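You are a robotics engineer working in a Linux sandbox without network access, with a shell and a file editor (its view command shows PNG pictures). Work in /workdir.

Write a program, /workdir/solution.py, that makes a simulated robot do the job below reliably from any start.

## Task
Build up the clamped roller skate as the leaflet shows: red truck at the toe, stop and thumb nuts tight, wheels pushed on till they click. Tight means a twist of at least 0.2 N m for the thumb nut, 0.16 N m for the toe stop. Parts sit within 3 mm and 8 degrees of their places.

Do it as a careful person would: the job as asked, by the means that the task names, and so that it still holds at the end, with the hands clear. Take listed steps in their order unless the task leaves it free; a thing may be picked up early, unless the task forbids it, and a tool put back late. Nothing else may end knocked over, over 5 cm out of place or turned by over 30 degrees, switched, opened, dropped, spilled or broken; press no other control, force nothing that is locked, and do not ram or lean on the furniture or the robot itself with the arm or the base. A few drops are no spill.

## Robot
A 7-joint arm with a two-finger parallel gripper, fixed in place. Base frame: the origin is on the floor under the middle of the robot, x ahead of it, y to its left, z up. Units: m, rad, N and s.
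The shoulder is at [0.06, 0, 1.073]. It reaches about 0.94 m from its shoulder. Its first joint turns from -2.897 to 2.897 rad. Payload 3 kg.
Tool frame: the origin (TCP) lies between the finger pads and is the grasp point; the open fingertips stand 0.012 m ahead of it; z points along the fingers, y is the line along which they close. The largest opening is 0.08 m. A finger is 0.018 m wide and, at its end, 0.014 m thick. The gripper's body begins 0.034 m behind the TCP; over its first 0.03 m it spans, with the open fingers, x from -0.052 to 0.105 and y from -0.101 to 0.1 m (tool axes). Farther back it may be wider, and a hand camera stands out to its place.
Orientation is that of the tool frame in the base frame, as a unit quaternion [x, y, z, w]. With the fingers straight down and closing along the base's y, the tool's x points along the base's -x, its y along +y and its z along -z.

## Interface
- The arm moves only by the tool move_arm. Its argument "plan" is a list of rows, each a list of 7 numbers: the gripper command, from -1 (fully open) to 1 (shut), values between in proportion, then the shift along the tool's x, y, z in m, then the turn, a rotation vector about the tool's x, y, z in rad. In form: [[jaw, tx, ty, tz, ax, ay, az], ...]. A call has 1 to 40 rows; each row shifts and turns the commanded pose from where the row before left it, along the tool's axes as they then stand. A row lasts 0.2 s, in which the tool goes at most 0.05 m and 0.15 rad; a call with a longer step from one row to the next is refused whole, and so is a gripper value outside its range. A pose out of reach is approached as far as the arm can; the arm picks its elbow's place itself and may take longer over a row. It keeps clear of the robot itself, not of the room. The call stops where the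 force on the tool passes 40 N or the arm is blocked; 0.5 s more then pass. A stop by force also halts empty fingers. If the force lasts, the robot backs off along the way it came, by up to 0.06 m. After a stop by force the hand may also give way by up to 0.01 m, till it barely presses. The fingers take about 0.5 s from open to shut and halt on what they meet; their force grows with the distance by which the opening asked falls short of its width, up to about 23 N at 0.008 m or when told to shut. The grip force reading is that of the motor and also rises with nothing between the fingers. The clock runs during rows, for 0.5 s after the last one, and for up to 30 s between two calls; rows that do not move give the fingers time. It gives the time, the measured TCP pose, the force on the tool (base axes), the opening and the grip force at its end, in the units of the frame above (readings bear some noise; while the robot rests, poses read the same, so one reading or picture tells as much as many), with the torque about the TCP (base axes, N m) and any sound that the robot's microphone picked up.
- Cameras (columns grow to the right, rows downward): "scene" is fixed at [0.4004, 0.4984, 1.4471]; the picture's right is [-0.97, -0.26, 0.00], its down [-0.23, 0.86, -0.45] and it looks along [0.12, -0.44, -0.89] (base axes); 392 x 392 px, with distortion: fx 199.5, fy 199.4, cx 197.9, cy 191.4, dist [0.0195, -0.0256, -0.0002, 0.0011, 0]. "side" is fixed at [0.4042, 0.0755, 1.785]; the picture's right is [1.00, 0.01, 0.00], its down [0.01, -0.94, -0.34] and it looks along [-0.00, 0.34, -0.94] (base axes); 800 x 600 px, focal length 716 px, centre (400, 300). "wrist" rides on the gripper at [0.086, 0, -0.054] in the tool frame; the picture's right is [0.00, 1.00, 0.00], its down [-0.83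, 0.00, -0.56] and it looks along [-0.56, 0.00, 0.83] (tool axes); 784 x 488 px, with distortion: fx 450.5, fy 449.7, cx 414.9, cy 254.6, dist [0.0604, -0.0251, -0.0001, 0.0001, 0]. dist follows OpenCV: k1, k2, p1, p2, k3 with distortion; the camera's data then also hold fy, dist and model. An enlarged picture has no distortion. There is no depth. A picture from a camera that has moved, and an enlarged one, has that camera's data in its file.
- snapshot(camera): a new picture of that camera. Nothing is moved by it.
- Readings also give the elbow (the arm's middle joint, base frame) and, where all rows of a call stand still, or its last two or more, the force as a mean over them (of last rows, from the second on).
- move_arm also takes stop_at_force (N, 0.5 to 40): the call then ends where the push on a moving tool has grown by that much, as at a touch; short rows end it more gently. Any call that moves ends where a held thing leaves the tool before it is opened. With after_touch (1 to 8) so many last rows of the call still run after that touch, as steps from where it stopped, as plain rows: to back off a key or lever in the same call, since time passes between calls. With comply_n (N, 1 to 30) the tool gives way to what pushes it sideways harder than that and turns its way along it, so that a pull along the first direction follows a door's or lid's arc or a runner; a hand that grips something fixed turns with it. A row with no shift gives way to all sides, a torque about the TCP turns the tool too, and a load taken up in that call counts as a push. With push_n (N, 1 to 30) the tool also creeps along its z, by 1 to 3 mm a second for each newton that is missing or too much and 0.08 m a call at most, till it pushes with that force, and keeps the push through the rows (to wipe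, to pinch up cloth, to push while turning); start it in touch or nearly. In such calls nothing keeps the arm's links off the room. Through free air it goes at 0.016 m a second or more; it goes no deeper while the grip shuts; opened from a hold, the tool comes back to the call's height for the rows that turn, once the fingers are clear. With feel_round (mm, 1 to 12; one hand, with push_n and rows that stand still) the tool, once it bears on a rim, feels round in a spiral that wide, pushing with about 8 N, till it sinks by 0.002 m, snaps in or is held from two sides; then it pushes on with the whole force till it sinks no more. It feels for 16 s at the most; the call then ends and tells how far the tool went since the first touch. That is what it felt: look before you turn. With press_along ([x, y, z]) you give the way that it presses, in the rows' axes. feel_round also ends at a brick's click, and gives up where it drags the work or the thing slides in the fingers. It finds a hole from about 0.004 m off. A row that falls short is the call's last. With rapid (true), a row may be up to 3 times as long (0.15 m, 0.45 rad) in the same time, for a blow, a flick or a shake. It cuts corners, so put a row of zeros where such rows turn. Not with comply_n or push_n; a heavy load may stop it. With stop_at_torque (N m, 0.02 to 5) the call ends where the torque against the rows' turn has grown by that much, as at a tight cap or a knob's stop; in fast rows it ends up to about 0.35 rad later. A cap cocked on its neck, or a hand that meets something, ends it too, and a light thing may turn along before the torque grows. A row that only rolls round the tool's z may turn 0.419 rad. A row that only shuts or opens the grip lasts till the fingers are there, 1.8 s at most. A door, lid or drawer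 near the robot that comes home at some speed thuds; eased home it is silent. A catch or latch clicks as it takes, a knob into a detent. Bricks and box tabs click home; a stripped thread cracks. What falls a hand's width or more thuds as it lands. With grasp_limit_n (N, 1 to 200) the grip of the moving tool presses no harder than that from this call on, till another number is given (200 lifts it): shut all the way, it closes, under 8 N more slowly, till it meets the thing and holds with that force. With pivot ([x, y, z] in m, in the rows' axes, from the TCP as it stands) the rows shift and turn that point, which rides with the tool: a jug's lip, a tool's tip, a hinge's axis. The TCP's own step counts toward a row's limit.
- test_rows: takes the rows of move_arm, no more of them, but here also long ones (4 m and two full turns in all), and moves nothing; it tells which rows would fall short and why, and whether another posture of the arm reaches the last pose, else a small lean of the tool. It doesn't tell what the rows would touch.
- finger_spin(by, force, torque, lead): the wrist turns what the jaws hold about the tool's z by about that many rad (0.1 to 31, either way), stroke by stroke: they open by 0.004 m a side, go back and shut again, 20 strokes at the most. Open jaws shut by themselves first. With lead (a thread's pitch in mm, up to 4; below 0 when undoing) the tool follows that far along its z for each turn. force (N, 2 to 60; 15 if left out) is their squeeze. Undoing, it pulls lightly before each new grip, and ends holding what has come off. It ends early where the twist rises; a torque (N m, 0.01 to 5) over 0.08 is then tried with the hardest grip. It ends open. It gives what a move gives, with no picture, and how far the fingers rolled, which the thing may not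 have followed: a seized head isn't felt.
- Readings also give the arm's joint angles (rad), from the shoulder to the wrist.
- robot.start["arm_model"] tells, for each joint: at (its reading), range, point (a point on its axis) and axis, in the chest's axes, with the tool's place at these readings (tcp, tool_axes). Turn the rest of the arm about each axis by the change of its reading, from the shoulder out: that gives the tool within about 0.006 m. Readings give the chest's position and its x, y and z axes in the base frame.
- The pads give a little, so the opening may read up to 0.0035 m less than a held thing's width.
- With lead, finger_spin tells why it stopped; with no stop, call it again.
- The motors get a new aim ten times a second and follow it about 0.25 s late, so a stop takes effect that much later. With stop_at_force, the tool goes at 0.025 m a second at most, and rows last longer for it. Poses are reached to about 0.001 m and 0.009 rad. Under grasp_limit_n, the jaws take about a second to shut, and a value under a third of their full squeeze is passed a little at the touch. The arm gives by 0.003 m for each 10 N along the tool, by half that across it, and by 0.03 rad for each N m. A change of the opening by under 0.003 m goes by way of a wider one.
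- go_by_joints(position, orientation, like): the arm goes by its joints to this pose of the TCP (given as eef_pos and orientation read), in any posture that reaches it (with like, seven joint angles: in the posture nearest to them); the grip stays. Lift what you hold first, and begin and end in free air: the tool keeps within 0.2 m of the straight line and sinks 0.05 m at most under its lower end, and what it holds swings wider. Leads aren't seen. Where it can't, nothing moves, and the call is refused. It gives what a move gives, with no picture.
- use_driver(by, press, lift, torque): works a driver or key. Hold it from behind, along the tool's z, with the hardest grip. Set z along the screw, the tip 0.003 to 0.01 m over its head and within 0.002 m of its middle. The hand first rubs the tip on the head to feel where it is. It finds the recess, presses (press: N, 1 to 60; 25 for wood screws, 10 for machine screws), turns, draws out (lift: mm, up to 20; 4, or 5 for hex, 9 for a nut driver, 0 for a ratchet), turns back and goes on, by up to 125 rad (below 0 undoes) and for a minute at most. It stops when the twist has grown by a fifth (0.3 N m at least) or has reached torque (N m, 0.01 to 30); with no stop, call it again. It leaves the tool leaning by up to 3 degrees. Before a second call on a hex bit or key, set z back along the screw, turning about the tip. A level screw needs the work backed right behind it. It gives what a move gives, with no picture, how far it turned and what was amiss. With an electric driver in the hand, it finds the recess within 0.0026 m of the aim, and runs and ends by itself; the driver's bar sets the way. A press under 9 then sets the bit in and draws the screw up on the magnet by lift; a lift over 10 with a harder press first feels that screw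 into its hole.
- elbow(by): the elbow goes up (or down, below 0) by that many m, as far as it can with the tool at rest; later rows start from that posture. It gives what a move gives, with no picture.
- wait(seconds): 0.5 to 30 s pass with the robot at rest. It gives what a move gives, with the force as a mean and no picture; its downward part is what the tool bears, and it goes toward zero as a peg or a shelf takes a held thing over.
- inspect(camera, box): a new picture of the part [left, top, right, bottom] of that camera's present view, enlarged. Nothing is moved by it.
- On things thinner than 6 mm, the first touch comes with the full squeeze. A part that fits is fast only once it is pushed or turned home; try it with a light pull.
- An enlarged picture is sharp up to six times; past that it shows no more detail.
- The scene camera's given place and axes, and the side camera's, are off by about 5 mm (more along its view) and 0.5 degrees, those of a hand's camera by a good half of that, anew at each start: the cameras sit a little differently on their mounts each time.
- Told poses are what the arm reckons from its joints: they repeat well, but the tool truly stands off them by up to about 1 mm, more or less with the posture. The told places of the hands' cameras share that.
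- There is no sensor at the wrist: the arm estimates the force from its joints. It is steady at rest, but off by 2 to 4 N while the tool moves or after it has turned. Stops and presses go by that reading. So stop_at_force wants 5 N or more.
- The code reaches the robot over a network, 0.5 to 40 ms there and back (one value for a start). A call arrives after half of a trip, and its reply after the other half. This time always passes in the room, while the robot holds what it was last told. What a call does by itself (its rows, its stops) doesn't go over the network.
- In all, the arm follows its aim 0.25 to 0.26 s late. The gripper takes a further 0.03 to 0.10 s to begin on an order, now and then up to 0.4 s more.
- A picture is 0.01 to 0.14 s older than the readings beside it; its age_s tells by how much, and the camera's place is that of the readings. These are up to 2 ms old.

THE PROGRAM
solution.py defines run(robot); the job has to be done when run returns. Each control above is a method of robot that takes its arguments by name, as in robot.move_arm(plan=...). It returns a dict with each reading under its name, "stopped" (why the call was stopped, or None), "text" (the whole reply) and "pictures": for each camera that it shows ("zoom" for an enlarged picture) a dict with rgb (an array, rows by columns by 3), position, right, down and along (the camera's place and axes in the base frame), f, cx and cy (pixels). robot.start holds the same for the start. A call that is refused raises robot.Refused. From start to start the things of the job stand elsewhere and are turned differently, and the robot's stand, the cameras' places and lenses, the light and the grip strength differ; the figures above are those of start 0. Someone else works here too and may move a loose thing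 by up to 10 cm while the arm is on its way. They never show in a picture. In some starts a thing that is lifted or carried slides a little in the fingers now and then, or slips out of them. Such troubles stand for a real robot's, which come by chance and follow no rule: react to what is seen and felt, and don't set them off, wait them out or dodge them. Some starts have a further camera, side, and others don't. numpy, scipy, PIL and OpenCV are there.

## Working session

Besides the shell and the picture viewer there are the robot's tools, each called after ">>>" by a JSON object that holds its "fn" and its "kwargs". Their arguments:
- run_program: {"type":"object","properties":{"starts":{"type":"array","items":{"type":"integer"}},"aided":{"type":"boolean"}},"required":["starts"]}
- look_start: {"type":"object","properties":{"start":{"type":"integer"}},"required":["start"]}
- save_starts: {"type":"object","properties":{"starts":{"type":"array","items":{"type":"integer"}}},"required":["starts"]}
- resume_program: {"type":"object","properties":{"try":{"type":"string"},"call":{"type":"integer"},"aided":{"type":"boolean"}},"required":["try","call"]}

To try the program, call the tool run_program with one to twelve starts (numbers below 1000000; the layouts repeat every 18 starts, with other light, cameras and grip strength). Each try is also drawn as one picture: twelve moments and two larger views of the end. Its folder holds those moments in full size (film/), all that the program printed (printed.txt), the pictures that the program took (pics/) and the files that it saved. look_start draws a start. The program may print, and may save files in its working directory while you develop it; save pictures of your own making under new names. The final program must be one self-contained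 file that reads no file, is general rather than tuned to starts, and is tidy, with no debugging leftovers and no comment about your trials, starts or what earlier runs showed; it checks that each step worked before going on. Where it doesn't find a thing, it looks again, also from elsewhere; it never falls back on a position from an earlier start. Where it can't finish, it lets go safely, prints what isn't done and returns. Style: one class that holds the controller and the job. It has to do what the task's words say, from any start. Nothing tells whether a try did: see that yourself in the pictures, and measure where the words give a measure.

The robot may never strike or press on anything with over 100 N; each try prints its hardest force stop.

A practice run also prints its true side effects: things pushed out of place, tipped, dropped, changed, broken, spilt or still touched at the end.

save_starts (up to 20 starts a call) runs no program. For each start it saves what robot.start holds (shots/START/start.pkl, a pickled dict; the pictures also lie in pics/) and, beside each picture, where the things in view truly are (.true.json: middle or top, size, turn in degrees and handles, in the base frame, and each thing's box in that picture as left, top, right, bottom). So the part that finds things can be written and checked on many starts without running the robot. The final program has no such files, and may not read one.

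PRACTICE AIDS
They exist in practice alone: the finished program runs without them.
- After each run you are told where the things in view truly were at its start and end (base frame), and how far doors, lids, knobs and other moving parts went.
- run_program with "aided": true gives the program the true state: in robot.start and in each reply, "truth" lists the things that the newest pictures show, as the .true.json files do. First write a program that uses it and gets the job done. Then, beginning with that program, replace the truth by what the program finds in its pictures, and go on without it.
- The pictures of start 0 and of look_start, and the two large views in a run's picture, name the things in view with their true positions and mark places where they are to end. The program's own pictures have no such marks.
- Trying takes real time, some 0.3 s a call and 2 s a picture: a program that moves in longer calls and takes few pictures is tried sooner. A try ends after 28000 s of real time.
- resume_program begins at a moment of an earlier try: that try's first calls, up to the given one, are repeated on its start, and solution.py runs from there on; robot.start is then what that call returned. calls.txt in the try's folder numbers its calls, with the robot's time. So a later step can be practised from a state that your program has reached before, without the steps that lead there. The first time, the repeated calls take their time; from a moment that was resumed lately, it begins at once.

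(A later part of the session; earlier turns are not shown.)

```bash
cd /workdir; wc -l src/*.py; cat src/6_job.py
```

```text
  194 src/1_geometry.py
  103 src/2_models.py
  454 src/3_vision.py
   61 src/4_arm.py
  377 src/5_plan.py
  660 src/6_job.py
 1849 total

# ---------------------------------------------------------------------------------------- the job

# Where the hand stands over the skate to look the bench over (m, and its yaw in degrees).
OUTLOOKS = [(-0.15, 0, 0.2, 0), (-0.16, -0.15, 0.18, 0), (-0.16, 0.15, 0.18, 0), (0, -0.13, 0.15, 90),
            (0.04, 0.09, 0.2, 90), (0, 0.13, 0.15, -90), (0.04, -0.09, 0.2, -90)]
TRIES = 8
CUBE = np.array(list(product((-1, 1), repeat=3)))


def leaflet_steps():
    """The steps in their order. A part ends at T on its host, the skate or an earlier step's part. It goes
    on over the length entry, of which the last drop may be a fall and the last thread is screwed."""
    def step(name, kind, T, entry, host=None, drop=0, thread=0, torque=0):
        return Record(name=name, kind=KINDS[kind], T=T, entry=entry * MM, host=host, drop=drop * MM,
                      thread=thread * MM, torque=torque, part=None)

    steps = [step('toe stop', 'toe stop', pose(np.array([BOSS, 0, BOSS_TOP - 12]) * MM), 12, thread=9, torque=0.25)]
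    for kinds, height, how in ((['washer'] * 2, 10.3, dict(drop=35)), (['blue cushion'] * 2, 14.3, dict(drop=30)),
                               (['red truck', 'silver truck'], 26.3, {}), (['yellow cushion'] * 2, 33.3, dict(drop=18)),
                               (['washer'] * 2, 45.3, dict(drop=5)), (['thumb nut'] * 2, 49.3, dict(thread=8.5, torque=0.3))):
        for kind, end, turn in zip(kinds, ('toe', 'heel'), (0, np.pi)):
            T = turned(Z * turn) @ pose(np.array([KINGPIN, 0, height]) * MM)
            steps.append(step(f'{kind} at the {end}', kind, T, PIN_TOP - height, **how))
    for truck, side in product([truck for truck in steps if truck.kind.shape is TRUCK], (1, -1)):
        T = frame(np.array([27, 40 * side, 18]) * MM, Y * side)
        steps.append(step(f'wheel on the {truck.kind.name}', 'wheel', T, 21, truck))
    return steps


def of_kind(parts, kind):
    return [part for part in parts if part.kind is kind]


class SkateBuilder:
    """The controller and the job. Whatever goes wrong raises RuntimeError, and the step is tried again."""

    def __init__(self, robot):
        start = robot.start
        self.robot, self.arm, self.jaw, self.correction, self.clicked = robot, make_arm(start), -1.0, np.eye(4), False
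        self.note(start)
        self.lens = make_view(start['pictures']['wrist'], self.correction, self.tool, self.gap)
        self.mount = inv(self.tool) @ self.lens.told
        self.steps, self.dice = leaflet_steps(), np.random.default_rng(0)
        self.skate = self.floor = self.boards = self.gains = self.held = None
        self.tall, self.flat, self.loose, self.first_views = [], [], [], []
        self.doubts, self.failed_grips, self.way_back = [], [], []

    # ------------------------------------------------------------------------------ the controller

    def note(self, reply):
        """Keeps the readings of a reply, and tells whether its call ran to the end."""
        self.reply, self.gap, heard = reply, reply['finger_gap'], reply.get('heard') or ''
        self.clicked = 'snap' in heard or self.clicked and 'pop' not in heard
        self.tool = self.aim = pose(reply['eef_pos'], Rotation.from_quat(reply['orientation']).as_rotvec())
        return not reply['stopped']

    def move(self, *route, step=20 * MM, **options):
        """Moves the tool in straight legs through the poses, and tells whether nothing stopped it.
        Where the last move left the arm pressing on something, the legs begin at that move's aim."""
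        rows, pressing = [], length(self.aim[:3, 3] - self.tool[:3, 3]) > 2 * MM
        for A, B in zip([self.aim if pressing else self.tool, *route], route):
            shift, turn = B[:3, 3] - A[:3, 3], rotvec_of(inv(A) @ B)
            n = int(max(length(shift) / step, length(turn) / 0.08)) + 1
            rows += [np.r_[self.jaw, shift / n @ (A @ turned(turn * k / n))[:3, :3], turn / n].tolist() for k in range(n)]
        if not all(self.note(self.robot.move_arm(plan=rows[k:k + 40], **options)) for k in range(0, len(rows), 40)):
            return False
        self.aim = route[-1]
        return True

    def follow(self, *route, **options):
        if not self.move(*route, **options):
            raise RuntimeError(self.reply['stopped'])

    def settle(self, T):
        """Works the tool to T as exactly as the arm allows."""
        for _ in range(3):
            if length(T[:3, 3] - self.tool[:3, 3]) > 0.4 * MM or length(rotvec_of(inv(self.tool) @ T)) > 0.012:
                self.follow(T)

    def hop(self, T, then=None):
        """Goes by the joints to T, in a posture that also suits the pose then."""
        q = posture_for(self.arm, T, None if then is None else posture_for(self.arm, then))
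        if q is None:
            return False
        try:
            done = self.note(self.robot.go_by_joints(
                position=T[:3, 3].tolist(), orientation=Rotation.from_matrix(T[:3, :3]).as_quat().tolist(), like=q.tolist()))
        except self.robot.Refused:
            return False
        if not done:
            raise RuntimeError(self.reply['stopped'])
        return True

    def hop_round(self, T, then=None):
        """Goes to T, if need be by way of an upright pose higher up, and tells whether it got there."""
        if self.hop(T, then):
            return True
        for share in (0.5, 0.9, 0.1):
            place = T[:3, 3] * share + self.tool[:3, 3] * (1 - share)
            x, y, _ = place - self.arm.shoulder
            if self.hop(hand_down(place - 0.15 * np.array([x, y, -0.5]), math.atan2(y, x))) and self.hop(T, then):
                return True
        return False

    def travel(self, T, then=None):
        if not self.hop_round(T, then):
            raise RuntimeError('the arm cannot get there')

    def open_to(self, gap):
        self.jaw = float(np.clip(1 - gap / 0.04, -1, 1))
        self.note(self.robot.move_arm(plan=[[self.jaw, 0, 0, 0, 0, 0, 0]], grasp_limit_n=200))

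    def look(self, points=None):
        """A view of the wrist camera, enlarged round the points if there are any."""
        if points is None:
            picture = self.robot.snapshot(camera='wrist')['pictures']['wrist']
        else:
            self.lens.T = self.tool @ self.mount @ self.correction
            uv = project(self.lens, points)
            low = (uv.min(0) - 8).clip(0, self.lens.size - 40)
            high = np.clip(uv.max(0) + 8, low + 40, self.lens.size)
            picture = self.robot.inspect(camera='wrist', box=[int(v) for v in (*low, *high)])['pictures']['zoom']
        return make_view(picture, self.correction, self.tool, self.gap)

    # --------------------------------------------------------------------------------- looking round

    def find_skate(self):
        """Finds the skate, and calibrates the camera on it and on the pads."""
        for reach, yaw in product((0.42, 0.55, 0.3), (0.45, -0.4, 1.3, -1.2)):
            if not self.hop(hand_down(heading(yaw) * reach + Z * 1.15, yaw)):
                continue
            view = self.look()
            self.correction = pose(shift_by_pads(view))
            view.T = view.told @ self.correction
            where = pose(heading(yaw) * (reach + 0.2) + Z * PLATE_HEIGHT)
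            poses = search_flat([view], OUTLINE, where, 0.33, np.arange(0, 360, 3) * DEG, 3 * MM)
            fits = [guess(T @ pose(Z * z * MM), 5, (0, 0, 3)) for T in poses[:2] for z in (-4, 1, 6)]
            fit = best_fit(SKATE, fits, [view], [6, 4, 3, 2])
            if fit.score > 0.36 and self.measure_skate(fit.T):
                return
        raise RuntimeError('the skate was not found')

    def measure_skate(self, rough):
        views, pads, yaw = [], [], np.arctan2(rough[1, 0], rough[0, 0])
        for turn, slant, far in ((0, 0, 0.3), (90, 0, 0.22), (90, 21, 0.28), (-90, -34, 0.22), (-90, 6, 0.22)):
            if self.hop(aimed(self.mount, apply(rough, Z * 20 * MM), yaw + turn * DEG, slant * DEG, far)):
                views.append(self.look(apply(rough, SKATE.corners)))
                pads = pads or [self.look(apply(self.tool, lines.reshape(-1, 3))) for lines in np.split(PAD_LINES, 2)]
        if len(views) < 3:
            return False
        T = search_flat(views, OUTLINE, rough, 0.03, np.arange(-8, 9) * DEG, 1.5 * MM)[0]
        T = best_fit(SKATE, [guess(T @ pose(Z * z * MM), 5, (0, 0, 3)) for z in (-6, -2, 2)], views, [4, 3, 2]).T
        self.skate, self.correction = calibrate(views + pads, T, self.correction)
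        self.floor = self.skate[2, 3] + TABLE * MM
        return best_fit(SKATE, [guess(self.skate, 0, 0)], views, [1.5]).score > 0.3

    def fitted(self):
        return [step.part for step in self.steps if step.part]

    def screens(self, but=None):
        """What may hide a part from the camera."""
        return self.tall + [(part.kind.shape, part.T) for part in self.fitted() + self.loose if part is not but]

    def room(self, but=None, places=(), later=()):
        return make_room([*self.flat, *self.screens(but), *later], self.floor, self.skate[2, 3] + TRAVEL, places)

    def look_round(self, outlooks):
        return [self.look() for x, y, z, yaw in outlooks if self.hop(self.skate @ hand_down((x, y, z), yaw * DEG))]

    def survey(self):
        """Looks over the whole bench and finds the parts that are not fitted yet. If some are missing, it
        looks again from elsewhere, and also seeks them on the skate and its base, where the view has changed."""
        self.open_to(0.08)
        views = self.look_round(OUTLOOKS)
        if len(views) < 3:
            raise RuntimeError('the bench cannot be looked over')
        if not self.boards:
            self.first_views, self.gains = views, white_balance(views)
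            *self.boards, leaflet = (fit.T for fit in find_furniture(views, self.skate))
            self.tall = [(BOOT, self.skate), (SKATE, self.skate), (LEAFLET, leaflet)]
            self.flat = [(BASE, self.skate), (STOP_HOLDER, self.boards[1]), *product((BOARD, TRUCK_STAND), self.boards),
                         *product([WASHER_STAND], homes_of(WASHER, self.boards))]
        before, self.loose = self.loose, []
        off_base = [1 - silhouette(view, [(BASE, self.skate)]) for view in views]
        for kind in KINDS.values():
            known = [part.T for part in of_kind(before, kind)] or homes_of(kind.shape, self.boards)
            self.seek(kind, views, self.floor, off_base if kind.colour in ('black', 'metal') else [1] * len(views), known)
        if any(map(self.lacks, KINDS.values())):
            changes = list(map(change_of, views, self.first_views))
            views = views + self.look_round(OUTLOOKS + self.dice.uniform(-1, 1, (len(OUTLOOKS), 4)) * (0.08, 0.15, 0, 50))
            for kind in KINDS.values():
                self.seek(kind, views, self.floor, changes)
                self.seek(kind, views, self.skate[2, 3] - 2 * MM, changes)
                self.seek(kind, views, self.floor, [1] * len(views))

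    def lacks(self, kind):
        return sum(part.score > kind.sure for part in of_kind(self.fitted() + self.loose, kind)) < kind.count

    def seek(self, kind, views, level, hints, known=()):
        """Seeks the missing parts of a kind at that level, where the views' hints allow."""
        if self.lacks(kind):
            found, count = of_kind(self.loose, kind), kind.count - len(of_kind(self.fitted(), kind))
            self.loose = [part for part in self.loose if part.kind is not kind]
            screens, size = self.screens(), min(kind.shape.radius, 32 * MM)
            masks = [mask_of(kind, view, self.gains, screens, level + 5 * MM) for view in views]
            plane = pose(Z * (level + 0.8 * size - self.skate[2, 3])) @ self.skate
            spots = spots_of(views, [mask * hint for mask, hint in zip(masks, hints)], plane, size)
            spots = [spot for spot in spots if length(spot - self.arm.shoulder) < self.arm.span + 0.25]
            self.loose += find_parts(kind, count, views, masks, screens, level, found, known, spots[:count + 4], self.doubts)

    def study(self, part, screens, reach=np.zeros(3)):
        """Two enlarged views, from different sides, of a part and of where it would be if shifted by reach."""
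        shape, views, eyes = part.kind.shape, [], []
        points, box = apply(part.T, shape.skin[::len(shape.skin) // 20]), middle_of(part) + CUBE * (shape.radius + 4 * MM)
        room = Record(travel=self.skate[2, 3] + TRAVEL)
        while len(views) < 2:
            plan = plan_view(self.arm, room, self.mount, screens, points, self.tool, eyes)
            if plan is None or len(eyes) > 6:
                raise RuntimeError(f'no view of the {part.kind.name} was found')
            eyes.append(plan.eye)
            if self.hop_round(plan.T):
                views.append(self.look(np.vstack([box, middle_of(part) + reach])))
        return views

    def locate(self, part):
        """Measures a loose part closely."""
        screens = self.screens(part)
        self.doubts.append(middle_of(part))
        views = self.study(part, screens)
        masks = [mask_of(part.kind, view, self.gains, screens, middle_of(part)[2]) for view in views]
        fit = fit_part(part.kind, middle_of(part), views, masks, screens, self.floor, [part.T])
        self.log('locate', views, part.kind.shape, fit, inv(part.T) @ fit.T)
        if fit.score < 0.28 or fit.colour < 0.4:
            raise RuntimeError(f'the {part.kind.name} is no longer where it was')
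        self.doubts = [at for at in self.doubts if length(at - middle_of(part)) > 0.02]
        part.T = right_way_round(part.kind, fit.T, views, part.T)

    def examine(self, step):
        """Looks for the step's part on its seat, and tells whether it is in its place."""
        goal, screens = self.goal_of(step), self.screens(step.part)
        views = self.study(make_part(step.kind, goal), screens, goal[:3, 2] * step.entry)
        masks = [mask_of(step.kind, view, self.gains, [], 0) for view in views]
        fit = fit_on_seat(step.kind, goal, step.entry, views, masks, screens)
        off = inv(goal) @ fit.T
        self.log('check', views, step.kind.shape, fit, off)
        step.part = make_part(step.kind, fit.T) if fit.score > 0.27 and fit.colour > 0.35 else None
        turn = length(rotvec_of(off)) if step.kind.shape is TRUCK else angle(off[:3, 2], Z)
        rise = 0 if step.host else 1.5 * MM
        return bool(step.part) and abs(off[2, 3] - rise) < 3 * MM and length(off[:2, 3]) < 4 * MM and turn < 7 * DEG

    # ------------------------------------------------------------------------------- moving a part

    def plan(self, part, seats, bound=14, later=(), grips=None):
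        """A move that takes the part to one of the seats at less than that cost, or None.
        A later seat is only preferred where it is far easier."""
< truncated lines 264-355 >
...e} has slid in the fingers')
            elif self.enter(error @ T, move, put.drop):
                part.T = error @ put.goal
                return
            else:
                self.follow(self.way_back[0], step=5 * MM, stop_at_force=20)
        raise RuntimeError(f'the {part.kind.name} does not go on')

    def enter(self, T, move, drop):
        """Guides the held part over the mouth of its seat and on toward T. Tells whether it went on."""
        seat, shape = move.seat, move.part.kind.shape

        def at(way):
            return pose(seat.off * way) @ T

        def way_left():
            self.check_hold()
            return (self.tool[:3, 3] - T[:3, 3]) @ seat.off

        self.follow(at(seat.entry + 7 * MM), step=10 * MM)
        self.settle(at(seat.entry + 2.5 * MM))
        self.way_back.insert(0, at(seat.entry + 7 * MM))
        self.clicked = False
        caught = max(drop + 1.5 * MM, seat.entry - 3 * MM)
        self.move(at(max(drop - MM, seat.entry - 7 * MM)), step=1.2 * MM, stop_at_force=10)
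        if way_left() > caught and seat.host:
            self.log('blocked', way_left(), seat.entry)
            self.move(self.tool)
            self.note(self.robot.move_arm(plan=[[self.jaw, 0, 0, 0, 0, 0, 0]] * 5, push_n=8, feel_round=4,
                                          press_along=(-seat.off @ self.tool[:3, :3]).tolist()))
            self.log('felt', way_left(), length((at(way_left()) - self.tool)[:3, 3]))
            if way_left() > caught or length((at(way_left()) - self.tool)[:3, 3]) > 5 * MM:
                return False
        if way_left() > drop + MM or MM < drop - way_left() and drop > 0:
            self.move(pose(seat.off * (drop + 0.3 * MM - way_left())) @ self.tool, step=3 * MM, stop_at_force=12)
        self.log('entered', way_left(), drop)
        if not seat.host or seat.entry < 5 * MM:
            return True
        if shape is WHEEL:
            return self.push_home(seat.off, way_left())
        return way_left() < max(seat.drop, drop) + 2.5 * MM and self.give(self.tool[:3, 1], 6) < 3.3 * MM

    def check_hold(self):
        if self.gap < self.held.grip.width - 6 * MM or 'left the tool' in (self.reply['stopped'] or ''):
            raise RuntimeError(f'the {self.held.part.kind.name} has slipped out')

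    def give(self, way, force):
        """How far the held part gives way, out of 5 mm, to a light push in that direction."""
        self.move(self.tool)
        home = self.tool
        self.move(pose(way * 5 * MM) @ home, step=1.5 * MM, stop_at_force=force)
        self.check_hold()
        gave = (self.tool - home)[:3, 3] @ way
        self.log('gave', gave)
        self.move(home)
        return gave

    def push_home(self, off, left):
        """Pushes the held wheel along its axle, and tells whether it has clicked, or else bears a light pull."""
        start = self.tool
        for force in (18, 30):
            self.move(pose(-off * (left + force * 0.7 * MM)) @ start, step=1.5 * MM, stop_at_force=force)
            self.check_hold()
            home = left + (self.tool - start)[:3, 3] @ off < 3 * MM
            self.log('push', left + (self.tool - start)[:3, 3] @ off, self.clicked)
            if home and self.clicked:
                return True
        return home and self.give(off, 6) < 1.5 * MM

    def release(self):
        """Stops pressing, opens the fingers a little, and draws the hand back."""
        self.move(self.tool)
        self.open_to(self.gap + 10 * MM)
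        self.held = None
        self.retreat()

    def retreat(self):
        """Goes back to the height of travel by the way that the hand came."""
        way = [T for T in self.way_back if T[2, 3] > self.tool[2, 3] - 4 * MM]
        if way:
            self.follow(way[0], step=8 * MM, stop_at_force=20)
        if way[1:]:
            self.follow(*way[1:])
        self.way_back = []

    def park(self, move):
        """Lays the held part down at a free place."""
        self.put(move)
        self.loose.append(move.part)
        self.way_back.insert(0, self.tool @ BACK_OFF)
        self.release()

    def way_out(self, part):
        """A free way along the bench to a place where the part can easily be gripped, or None."""
        room, solid, middle = self.room(part), solid_of(part.kind.shape), middle_of(part)
        ways = [heading(yaw * DEG) * far * MM for yaw, far in product(range(0, 360, 10), (60, 95))]
        for way in sorted(ways, key=lambda way: length(middle + way - self.arm.shoulder) + length(way) / 2):
            moved = make_part(part.kind, pose(way) @ part.T)
            free = all(clearances(room, pose(Z * 5 * MM) @ T, solid).min() > 3 * MM for T in between(part.T, moved.T, 10 * MM)[1:])
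            if free and apply(inv(self.skate), middle + way)[0] > -0.14 and self.plan(moved, self.free_seats(moved)[:1], 6):
                return way
        return None

    def draw_out(self, part):
        """Draws a part that no grip reaches into the open, with the stem of a loose truck hooked into its hole."""
        trucks, hole = [other for other in self.loose if other.kind.shape is TRUCK], middle_of(part)
        way = self.way_out(part) if trucks and part.kind.width < 30 * MM and abs(part.T[2, 2]) > 0.95 else None
        if way is None:
            return
        truck = min(trucks, key=lambda truck: length(middle_of(truck) - hole - way))
        self.loose = [other for other in self.loose if other is not part]
        room = self.room(truck, [hole, hole + way])
        hooks = [plan_hook(self.arm, room, truck.kind, end, side, hole, way) for end, side in product((90, -90), (1, -1))]
        self.log('hooks', *(str(round(hook.cost, 1)) for hook in hooks))
        self.loose.append(part)
        hook, move = self.fetch_hook(truck, sorted((hook for hook in hooks if hook.cost < 6), key=lambda hook: hook.cost))
        self.put(move)
        T = hook.goal @ inv(move.grip.held)
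        self.follow(pose(HOVER) @ T, step=5 * MM, stop_at_force=12)
        self.settle(pose(HOVER) @ T)
        self.move(T, step=1.5 * MM, stop_at_force=8)
        self.log('hooked', (self.tool - T)[2, 3])
        self.move(pose(way) @ self.tool, step=5 * MM, stop_at_force=12)
        part.T = pose(way) @ part.T
        self.let_go()
        self.locate(part)

    def fetch_hook(self, truck, hooks):
        """Picks the truck up for one of the hooks, if need be after laying it down where such a grip has room."""
        for _ in range(4 * bool(hooks)):
            self.locate(truck)
            for hook in hooks:
                move = self.plan(truck, [hook.seat], 20, grips=hook.grips)
                if move:
                    self.pick(move)
                    return hook, move
            self.shift(truck, self.free_seats(truck, [hook.grip for hook in hooks]))
        raise RuntimeError(f'the {truck.kind.name} cannot serve as a hook')

    def shift(self, part, seats):
        """Lays a loose part on one of the seats, and tells whether there was a way to."""
        move = self.plan(part, seats)
        if move:
            self.pick(move)
            self.park(move)
        return bool(move)

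    def free_up(self, part):
        """Moves a loose neighbour away that keeps all grips off the part, or else draws the part out."""
        everything = sorted(self.loose, key=lambda other: length(middle_of(other) - middle_of(part)))
        near = [other for other in everything[1:] if length(middle_of(other) - middle_of(part)) < 0.15]
        self.loose = [part] + everything[len(near) + 1:]
        helps = near and self.plan(part, self.free_seats(part))
        self.loose = everything
        for other in near if helps else []:
            self.locate(other)
            if self.shift(other, self.free_seats(other, away_from=[part])):
                return
        self.doubts.append(middle_of(part))
        self.draw_out(part)

    def fetch(self, kind, seat):
        """Picks up a part of that kind in a grip that suits the seat, and returns the move.
        A part that cannot go there directly is laid down elsewhere first."""
        for n in range(5):
            parts = sorted(of_kind(self.loose, kind), key=lambda part: length(middle_of(part) - seat.poses[0][:3, 3])
                           + any(length(middle_of(part) - at) < 0.02 for at in self.doubts))
            if not parts:
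                raise RuntimeError(f'no {kind.name} was found')
            if not parts[0].lead.any():
                self.locate(parts[0])
            move = self.best_move(parts[0], seat, easy=3.5 + 2 * n)
            if move is None:
                self.free_up(parts[0])
                raise RuntimeError(f'no grip on the {kind.name} was found')
            self.pick(move)
            if move.seat is seat:
                return move
            self.park(move)
        raise RuntimeError(f'the {kind.name} cannot be brought to its place')

    def let_go(self):
        """Lays down what the hand still holds, and leaves the hand open at the height of travel."""
        move = self.held
        for seat in self.free_seats(move.part) + [None] if move else []:
            try:
                if self.held and self.gap > move.grip.width - 6 * MM:
                    self.lay_down(move, seat)
            except RuntimeError as trouble:
                print(f'laying down the {move.part.kind.name}: {trouble}')
        if self.held:
            self.release()
        self.retreat()

    def lay_down(self, move, seat):
        """Lays the held part on the seat if there is a way to. Without a seat it goes back where it was taken."""
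        self.retreat()
        if seat:
            move.seat, move.put = seat, plan_set(self.arm, self.room(), move.part.kind.shape, move.grip, seat, self.tool)
            if move.put:
                self.park(move)
        else:
            self.travel(move.route[-1], move.T)
            self.way_back = move.route[1:]
            self.move(*move.route[::-1], step=4 * MM, stop_at_force=8)
            self.release()

    # ------------------------------------------------------------------------------------- the steps

    def goal_of(self, step):
        return (step.host.part.T if step.host else self.skate) @ step.T

    def seat_of(self, step):
        host = step.host.part if step.host else Record(kind=Record(shape=SKATE), T=self.skate)
        return make_seat(self.goal_of(step) @ pose(Z * step.thread), step.entry - step.thread, host, step.drop,
                         step.kind.shape is not TRUCK)

    def prepare(self):
        """Finds everything, and moves parts away from the skate that would be out of reach once others are fitted."""
        if not self.boards:
            self.find_skate()
        self.survey()
        for part in list(self.loose):
            if abs(apply(inv(self.skate), middle_of(part))[1]) < 0.13 and part.kind.shape is not WHEEL:
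                last = max(k for k, step in enumerate(self.steps) if step.kind is part.kind)
                later = [(step.kind.shape, self.goal_of(step)) for step in self.steps[:last]]
                move = self.best_move(part, self.seat_of(self.steps[last]), later)
                if not move or not move.seat.host:
                    self.locate(part)
                    if not self.shift(part, self.free_seats(part)):
                        self.draw_out(part)

    def install(self, step, again):
        """Does a step, or what an earlier try has left undone of it."""
        placed = again and self.examine(step)
        if again:
            self.survey()
        if not placed and not (step.thread and step.part):
            self.bring(step)
        if step.thread:
            self.screw_down(step)
        if not self.examine(step):
            raise RuntimeError(f'the {step.kind.name} is not in its place')

    def bring(self, step):
        """Sets a part on its seat. One that is caught on the way there is taken off and set anew."""
        if step.host:
            self.measure_host(step.host.part)
        seat = self.seat_of(step)
        if step.part:
            part, step.part = step.part, None
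            x, y, way = apply(inv(seat.poses[0]), part.T[:3, 3])
            part.lead = seat.off * (step.entry + 4 * MM - way) * (math.hypot(x, y) < 5 * MM)
            self.loose.append(part)
        move = self.fetch(step.kind, seat)
        self.put(move)
        step.part = move.part
        self.release()

    def measure_host(self, part):
        """Measures how a fitted truck stands now."""
        screens = self.screens(part)
        fit = best_fit(TRUCK, [guess(part.T, 1, 2)], self.study(part, screens), [2.5, 2, 1.5, 1, 1], screens)
        if fit.score > 0.27:
            part.T = fit.T

    def screw_down(self, step):
        """Turns a part that stands on its thread until it is tight."""
        goal = self.goal_of(step)
        left, place = np.clip((step.part.T - goal)[2, 3], 0, step.thread), apply(goal, Z * (step.kind.band[1] + MM))
        toward = place - self.arm.shoulder
        end = hand_down(place, np.arctan2(toward[1], toward[0]) + 45 * DEG)
        self.travel(raised(self.room(), end), end)
        self.way_back = [self.tool]
        self.open_to(step.kind.width + 16 * MM)
        self.follow(pose(Z * (left + 20 * MM)) @ end, step=15 * MM)
        self.follow(pose(Z * left) @ end, step=4 * MM, stop_at_force=14)
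        for n in range(8):
            self.settle(frame(place + Z * max(left - 3 * n * MM, 2.5 * MM), -Z, self.tool[:3, 0]))
            turning = self.note(self.robot.finger_spin(by=15, force=15, torque=step.torque, lead=1.25))
            self.log('spun', (self.tool[:3, 3] - place) * 1000, self.gap, self.reply['text'][-330:])
            self.way_back = [raised(self.room(), self.tool)]
            if not turning:
                break
        why = self.reply['stopped'] or 'it keeps turning'
        self.open_to(step.kind.width + 16 * MM)
        self.retreat()
        if 'torque' not in why:
            raise RuntimeError(f'the {step.kind.name} is not tight: {why}')

    def attempt(self, name, action):
        """Tries an action, which is told whether it was tried before, and tells whether it got done."""
        for n in range(TRIES):
            try:
                self.let_go()
                action(n > 0)
                return True
            except (RuntimeError, self.robot.Refused) as trouble:
                print(f'{name}: {trouble}')
                self.log('!!', trouble)
        return False

    def build(self):
        self.attempt('looking round', lambda again: self.prepare())
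        left = list(self.steps)
        while left and self.boards and self.attempt(left[0].name, lambda again: self.install(left[0], again)):
            left.pop(0)
        self.attempt('letting go', lambda again: None)
        print('Not done: ' + ', '.join(step.name for step in left) if left else 'The skate is built up.')


def run(robot):
    SkateBuilder(robot).build()
```

```bash
cd /workdir; sed -n 260,360p src/6_job.py
```

```text
                move = plan_move(self.arm, room, part, seat, self.tool, self.failed_grips, bound, grips) or move
                bound = move.cost - 5 if move else bound
        return move

    def free_seats(self, part, next_grips=(), away_from=()):
        """Seats on the boards on which the part can be laid down."""
        places = [apply(board, place) for board in self.boards for place in block([-42], (-40, 0, 40), [0])]
        places = [place for place in places if length(place - middle_of(part)) > 0.03
                  and all(length(place - middle_of(other)) > 0.15 for other in away_from)]
        return resting_seats(self.arm, self.room(part), part, places, next_grips)

    def best_move(self, part, seat, later=(), easy=3.5):
        """The move to the seat, as it will be once the later parts are fitted, or a much easier one to a free place."""
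        move = self.plan(part, [seat], later=later)
        if move and move.cost < easy:
            return move
        return self.plan(part, self.free_seats(part), move.cost - 1.5 if move else 14) or move

    def pick(self, move):
        """Grips the part and lifts it to the height of travel."""
        part, route = move.part, move.route
        shape = part.kind.shape
        way = [T for A, B in zip(route, route[1:]) for T in between(A, B, 4 * MM)]
        near = next(T for T in way if T[2, 3] > move.T[2, 3] + shape.radius + 25 * MM)
        low, high = [T for T in route if T[2, 3] < near[2, 3]], [T for T in route if T[2, 3] > near[2, 3]]
        self.failed_grips.append(move.T)
        self.travel(route[-1], move.T)
        self.open_to(move.gap)
        self.way_back = high
        self.follow(*high[::-1], near, step=15 * MM)
        view, screens = self.look(middle_of(part) + CUBE * (shape.radius + 4 * MM)), self.screens(part)
        fit = best_fit(shape, [guess(part.T, (2, 2, 0.7), 2, about=shape.centre)], [view], [3, 2, 1.5, 1, 1], screens)
        shift = pose((apply(fit.T, shape.centre) - middle_of(part)) * (fit.seen > 25))
        self.log('pregrasp', view, shape, fit, shift)
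        if fit.seen > 25 and fit.score < 0.25 or length(shift[:3, 3]) > 5 * MM:
            raise RuntimeError(f'the {part.kind.name} is no longer where it was')
        low = [shift @ T for T in low]
        self.way_back = [*low[1:], near, *high]
        if self.move(*low[::-1], step=4 * MM, stop_at_force=12):
            self.settle(low[0])
        elif length((self.tool - low[0])[:3, 3]) > 4 * MM:
            self.log('short', length((self.tool - low[0])[:3, 3]))
            raise RuntimeError(f'the way to the {part.kind.name} is blocked')
        self.open_to(0)
        if not -5 * MM < self.gap - move.grip.width < 2 * MM:
            self.log('missed', self.gap)
            self.open_to(move.gap)
            raise RuntimeError(f'the grip missed the {part.kind.name}')
        self.held, part.lead = move, np.zeros(3)
        self.loose = [other for other in self.loose if other is not part]
        self.follow(*low[1:], near, step=6 * MM, stop_at_force=20)
        self.follow(*high)
        self.failed_grips.pop()
        self.way_back = []

    def measure_grip(self, move):
        """Measures the part in the fingers and the thing that it goes on. Gives how far that thing is off."""
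        kind, host, T = move.part.kind, move.seat.host, self.tool @ move.grip.held
        view = self.look(np.vstack([apply(T, kind.shape.corners), apply(self.tool @ PAD, CUBE * 12 * MM),
                                    move.seat.poses[0][:3, 3] + CUBE * 22 * MM * bool(host)]))
        fit = fit_held(kind, move.grip.held, view)
        self.log('inhand', view, kind.shape, fit, inv(T) @ fit.T)
        if fit.score > (0.33 if kind.shape is TRUCK else 0.25):
            move.grip.held = inv(self.tool) @ (right_way_round(kind, fit.T, [view], T) if kind.shape is WHEEL else fit.T)
        elif host and kind.shape is TRUCK:
            raise RuntimeError(f'the {kind.name} cannot be made out in the fingers')
        if not host:
            return np.eye(4)
        screens, loose = [(kind.shape, fit.T)] + self.screens(host)[2:], host.kind.shape is TRUCK
        fit = best_fit(host.kind.shape, [guess(host.T, (1, 1, 0.4), 1 if loose else 0.2)], [view], [2, 1.5, 1, 0.7], screens)
        self.log('host', view, host.kind.shape, fit, inv(host.T) @ fit.T)
        return fit.T @ inv(host.T) if fit.score > 0.25 else np.eye(4)

    def put(self, move):
        """Brings the held part to its seat, without letting go."""
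        part, put = move.part, move.put
        for _ in range(6):
            if not self.way_back:
                self.travel(put.route[0], put.T)
            self.way_back = put.route[:1]
            if move.seat.host:
                self.follow(pose(Z * 8 * MM) @ put.route[1], step=15 * MM)
            error = self.measure_grip(move)
            T = put.goal @ inv(move.grip.held)
            if length(T[:3, 3] - put.T[:3, 3]) > 2.5 * MM or length(rotvec_of(inv(T) @ put.T)) > 7 * DEG:
                self.retreat()
                put = plan_set(self.arm, self.room(), part.kind.shape, move.grip, move.seat, self.tool)
                if put is None:
                    raise RuntimeError(f'the {part.kind.name} has slid in the fingers')
            elif self.enter(error @ T, move, put.drop):
                part.T = error @ put.goal
                return
            else:
                self.follow(self.way_back[0], step=5 * MM, stop_at_force=20)
        raise RuntimeError(f'the {part.kind.name} does not go on')

    def enter(self, T, move, drop):
        """Guides the held part over the mouth of its seat and on toward T. Tells whether it went on."""
        seat, shape = move.seat, move.part.kind.shape

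        def at(way):
```

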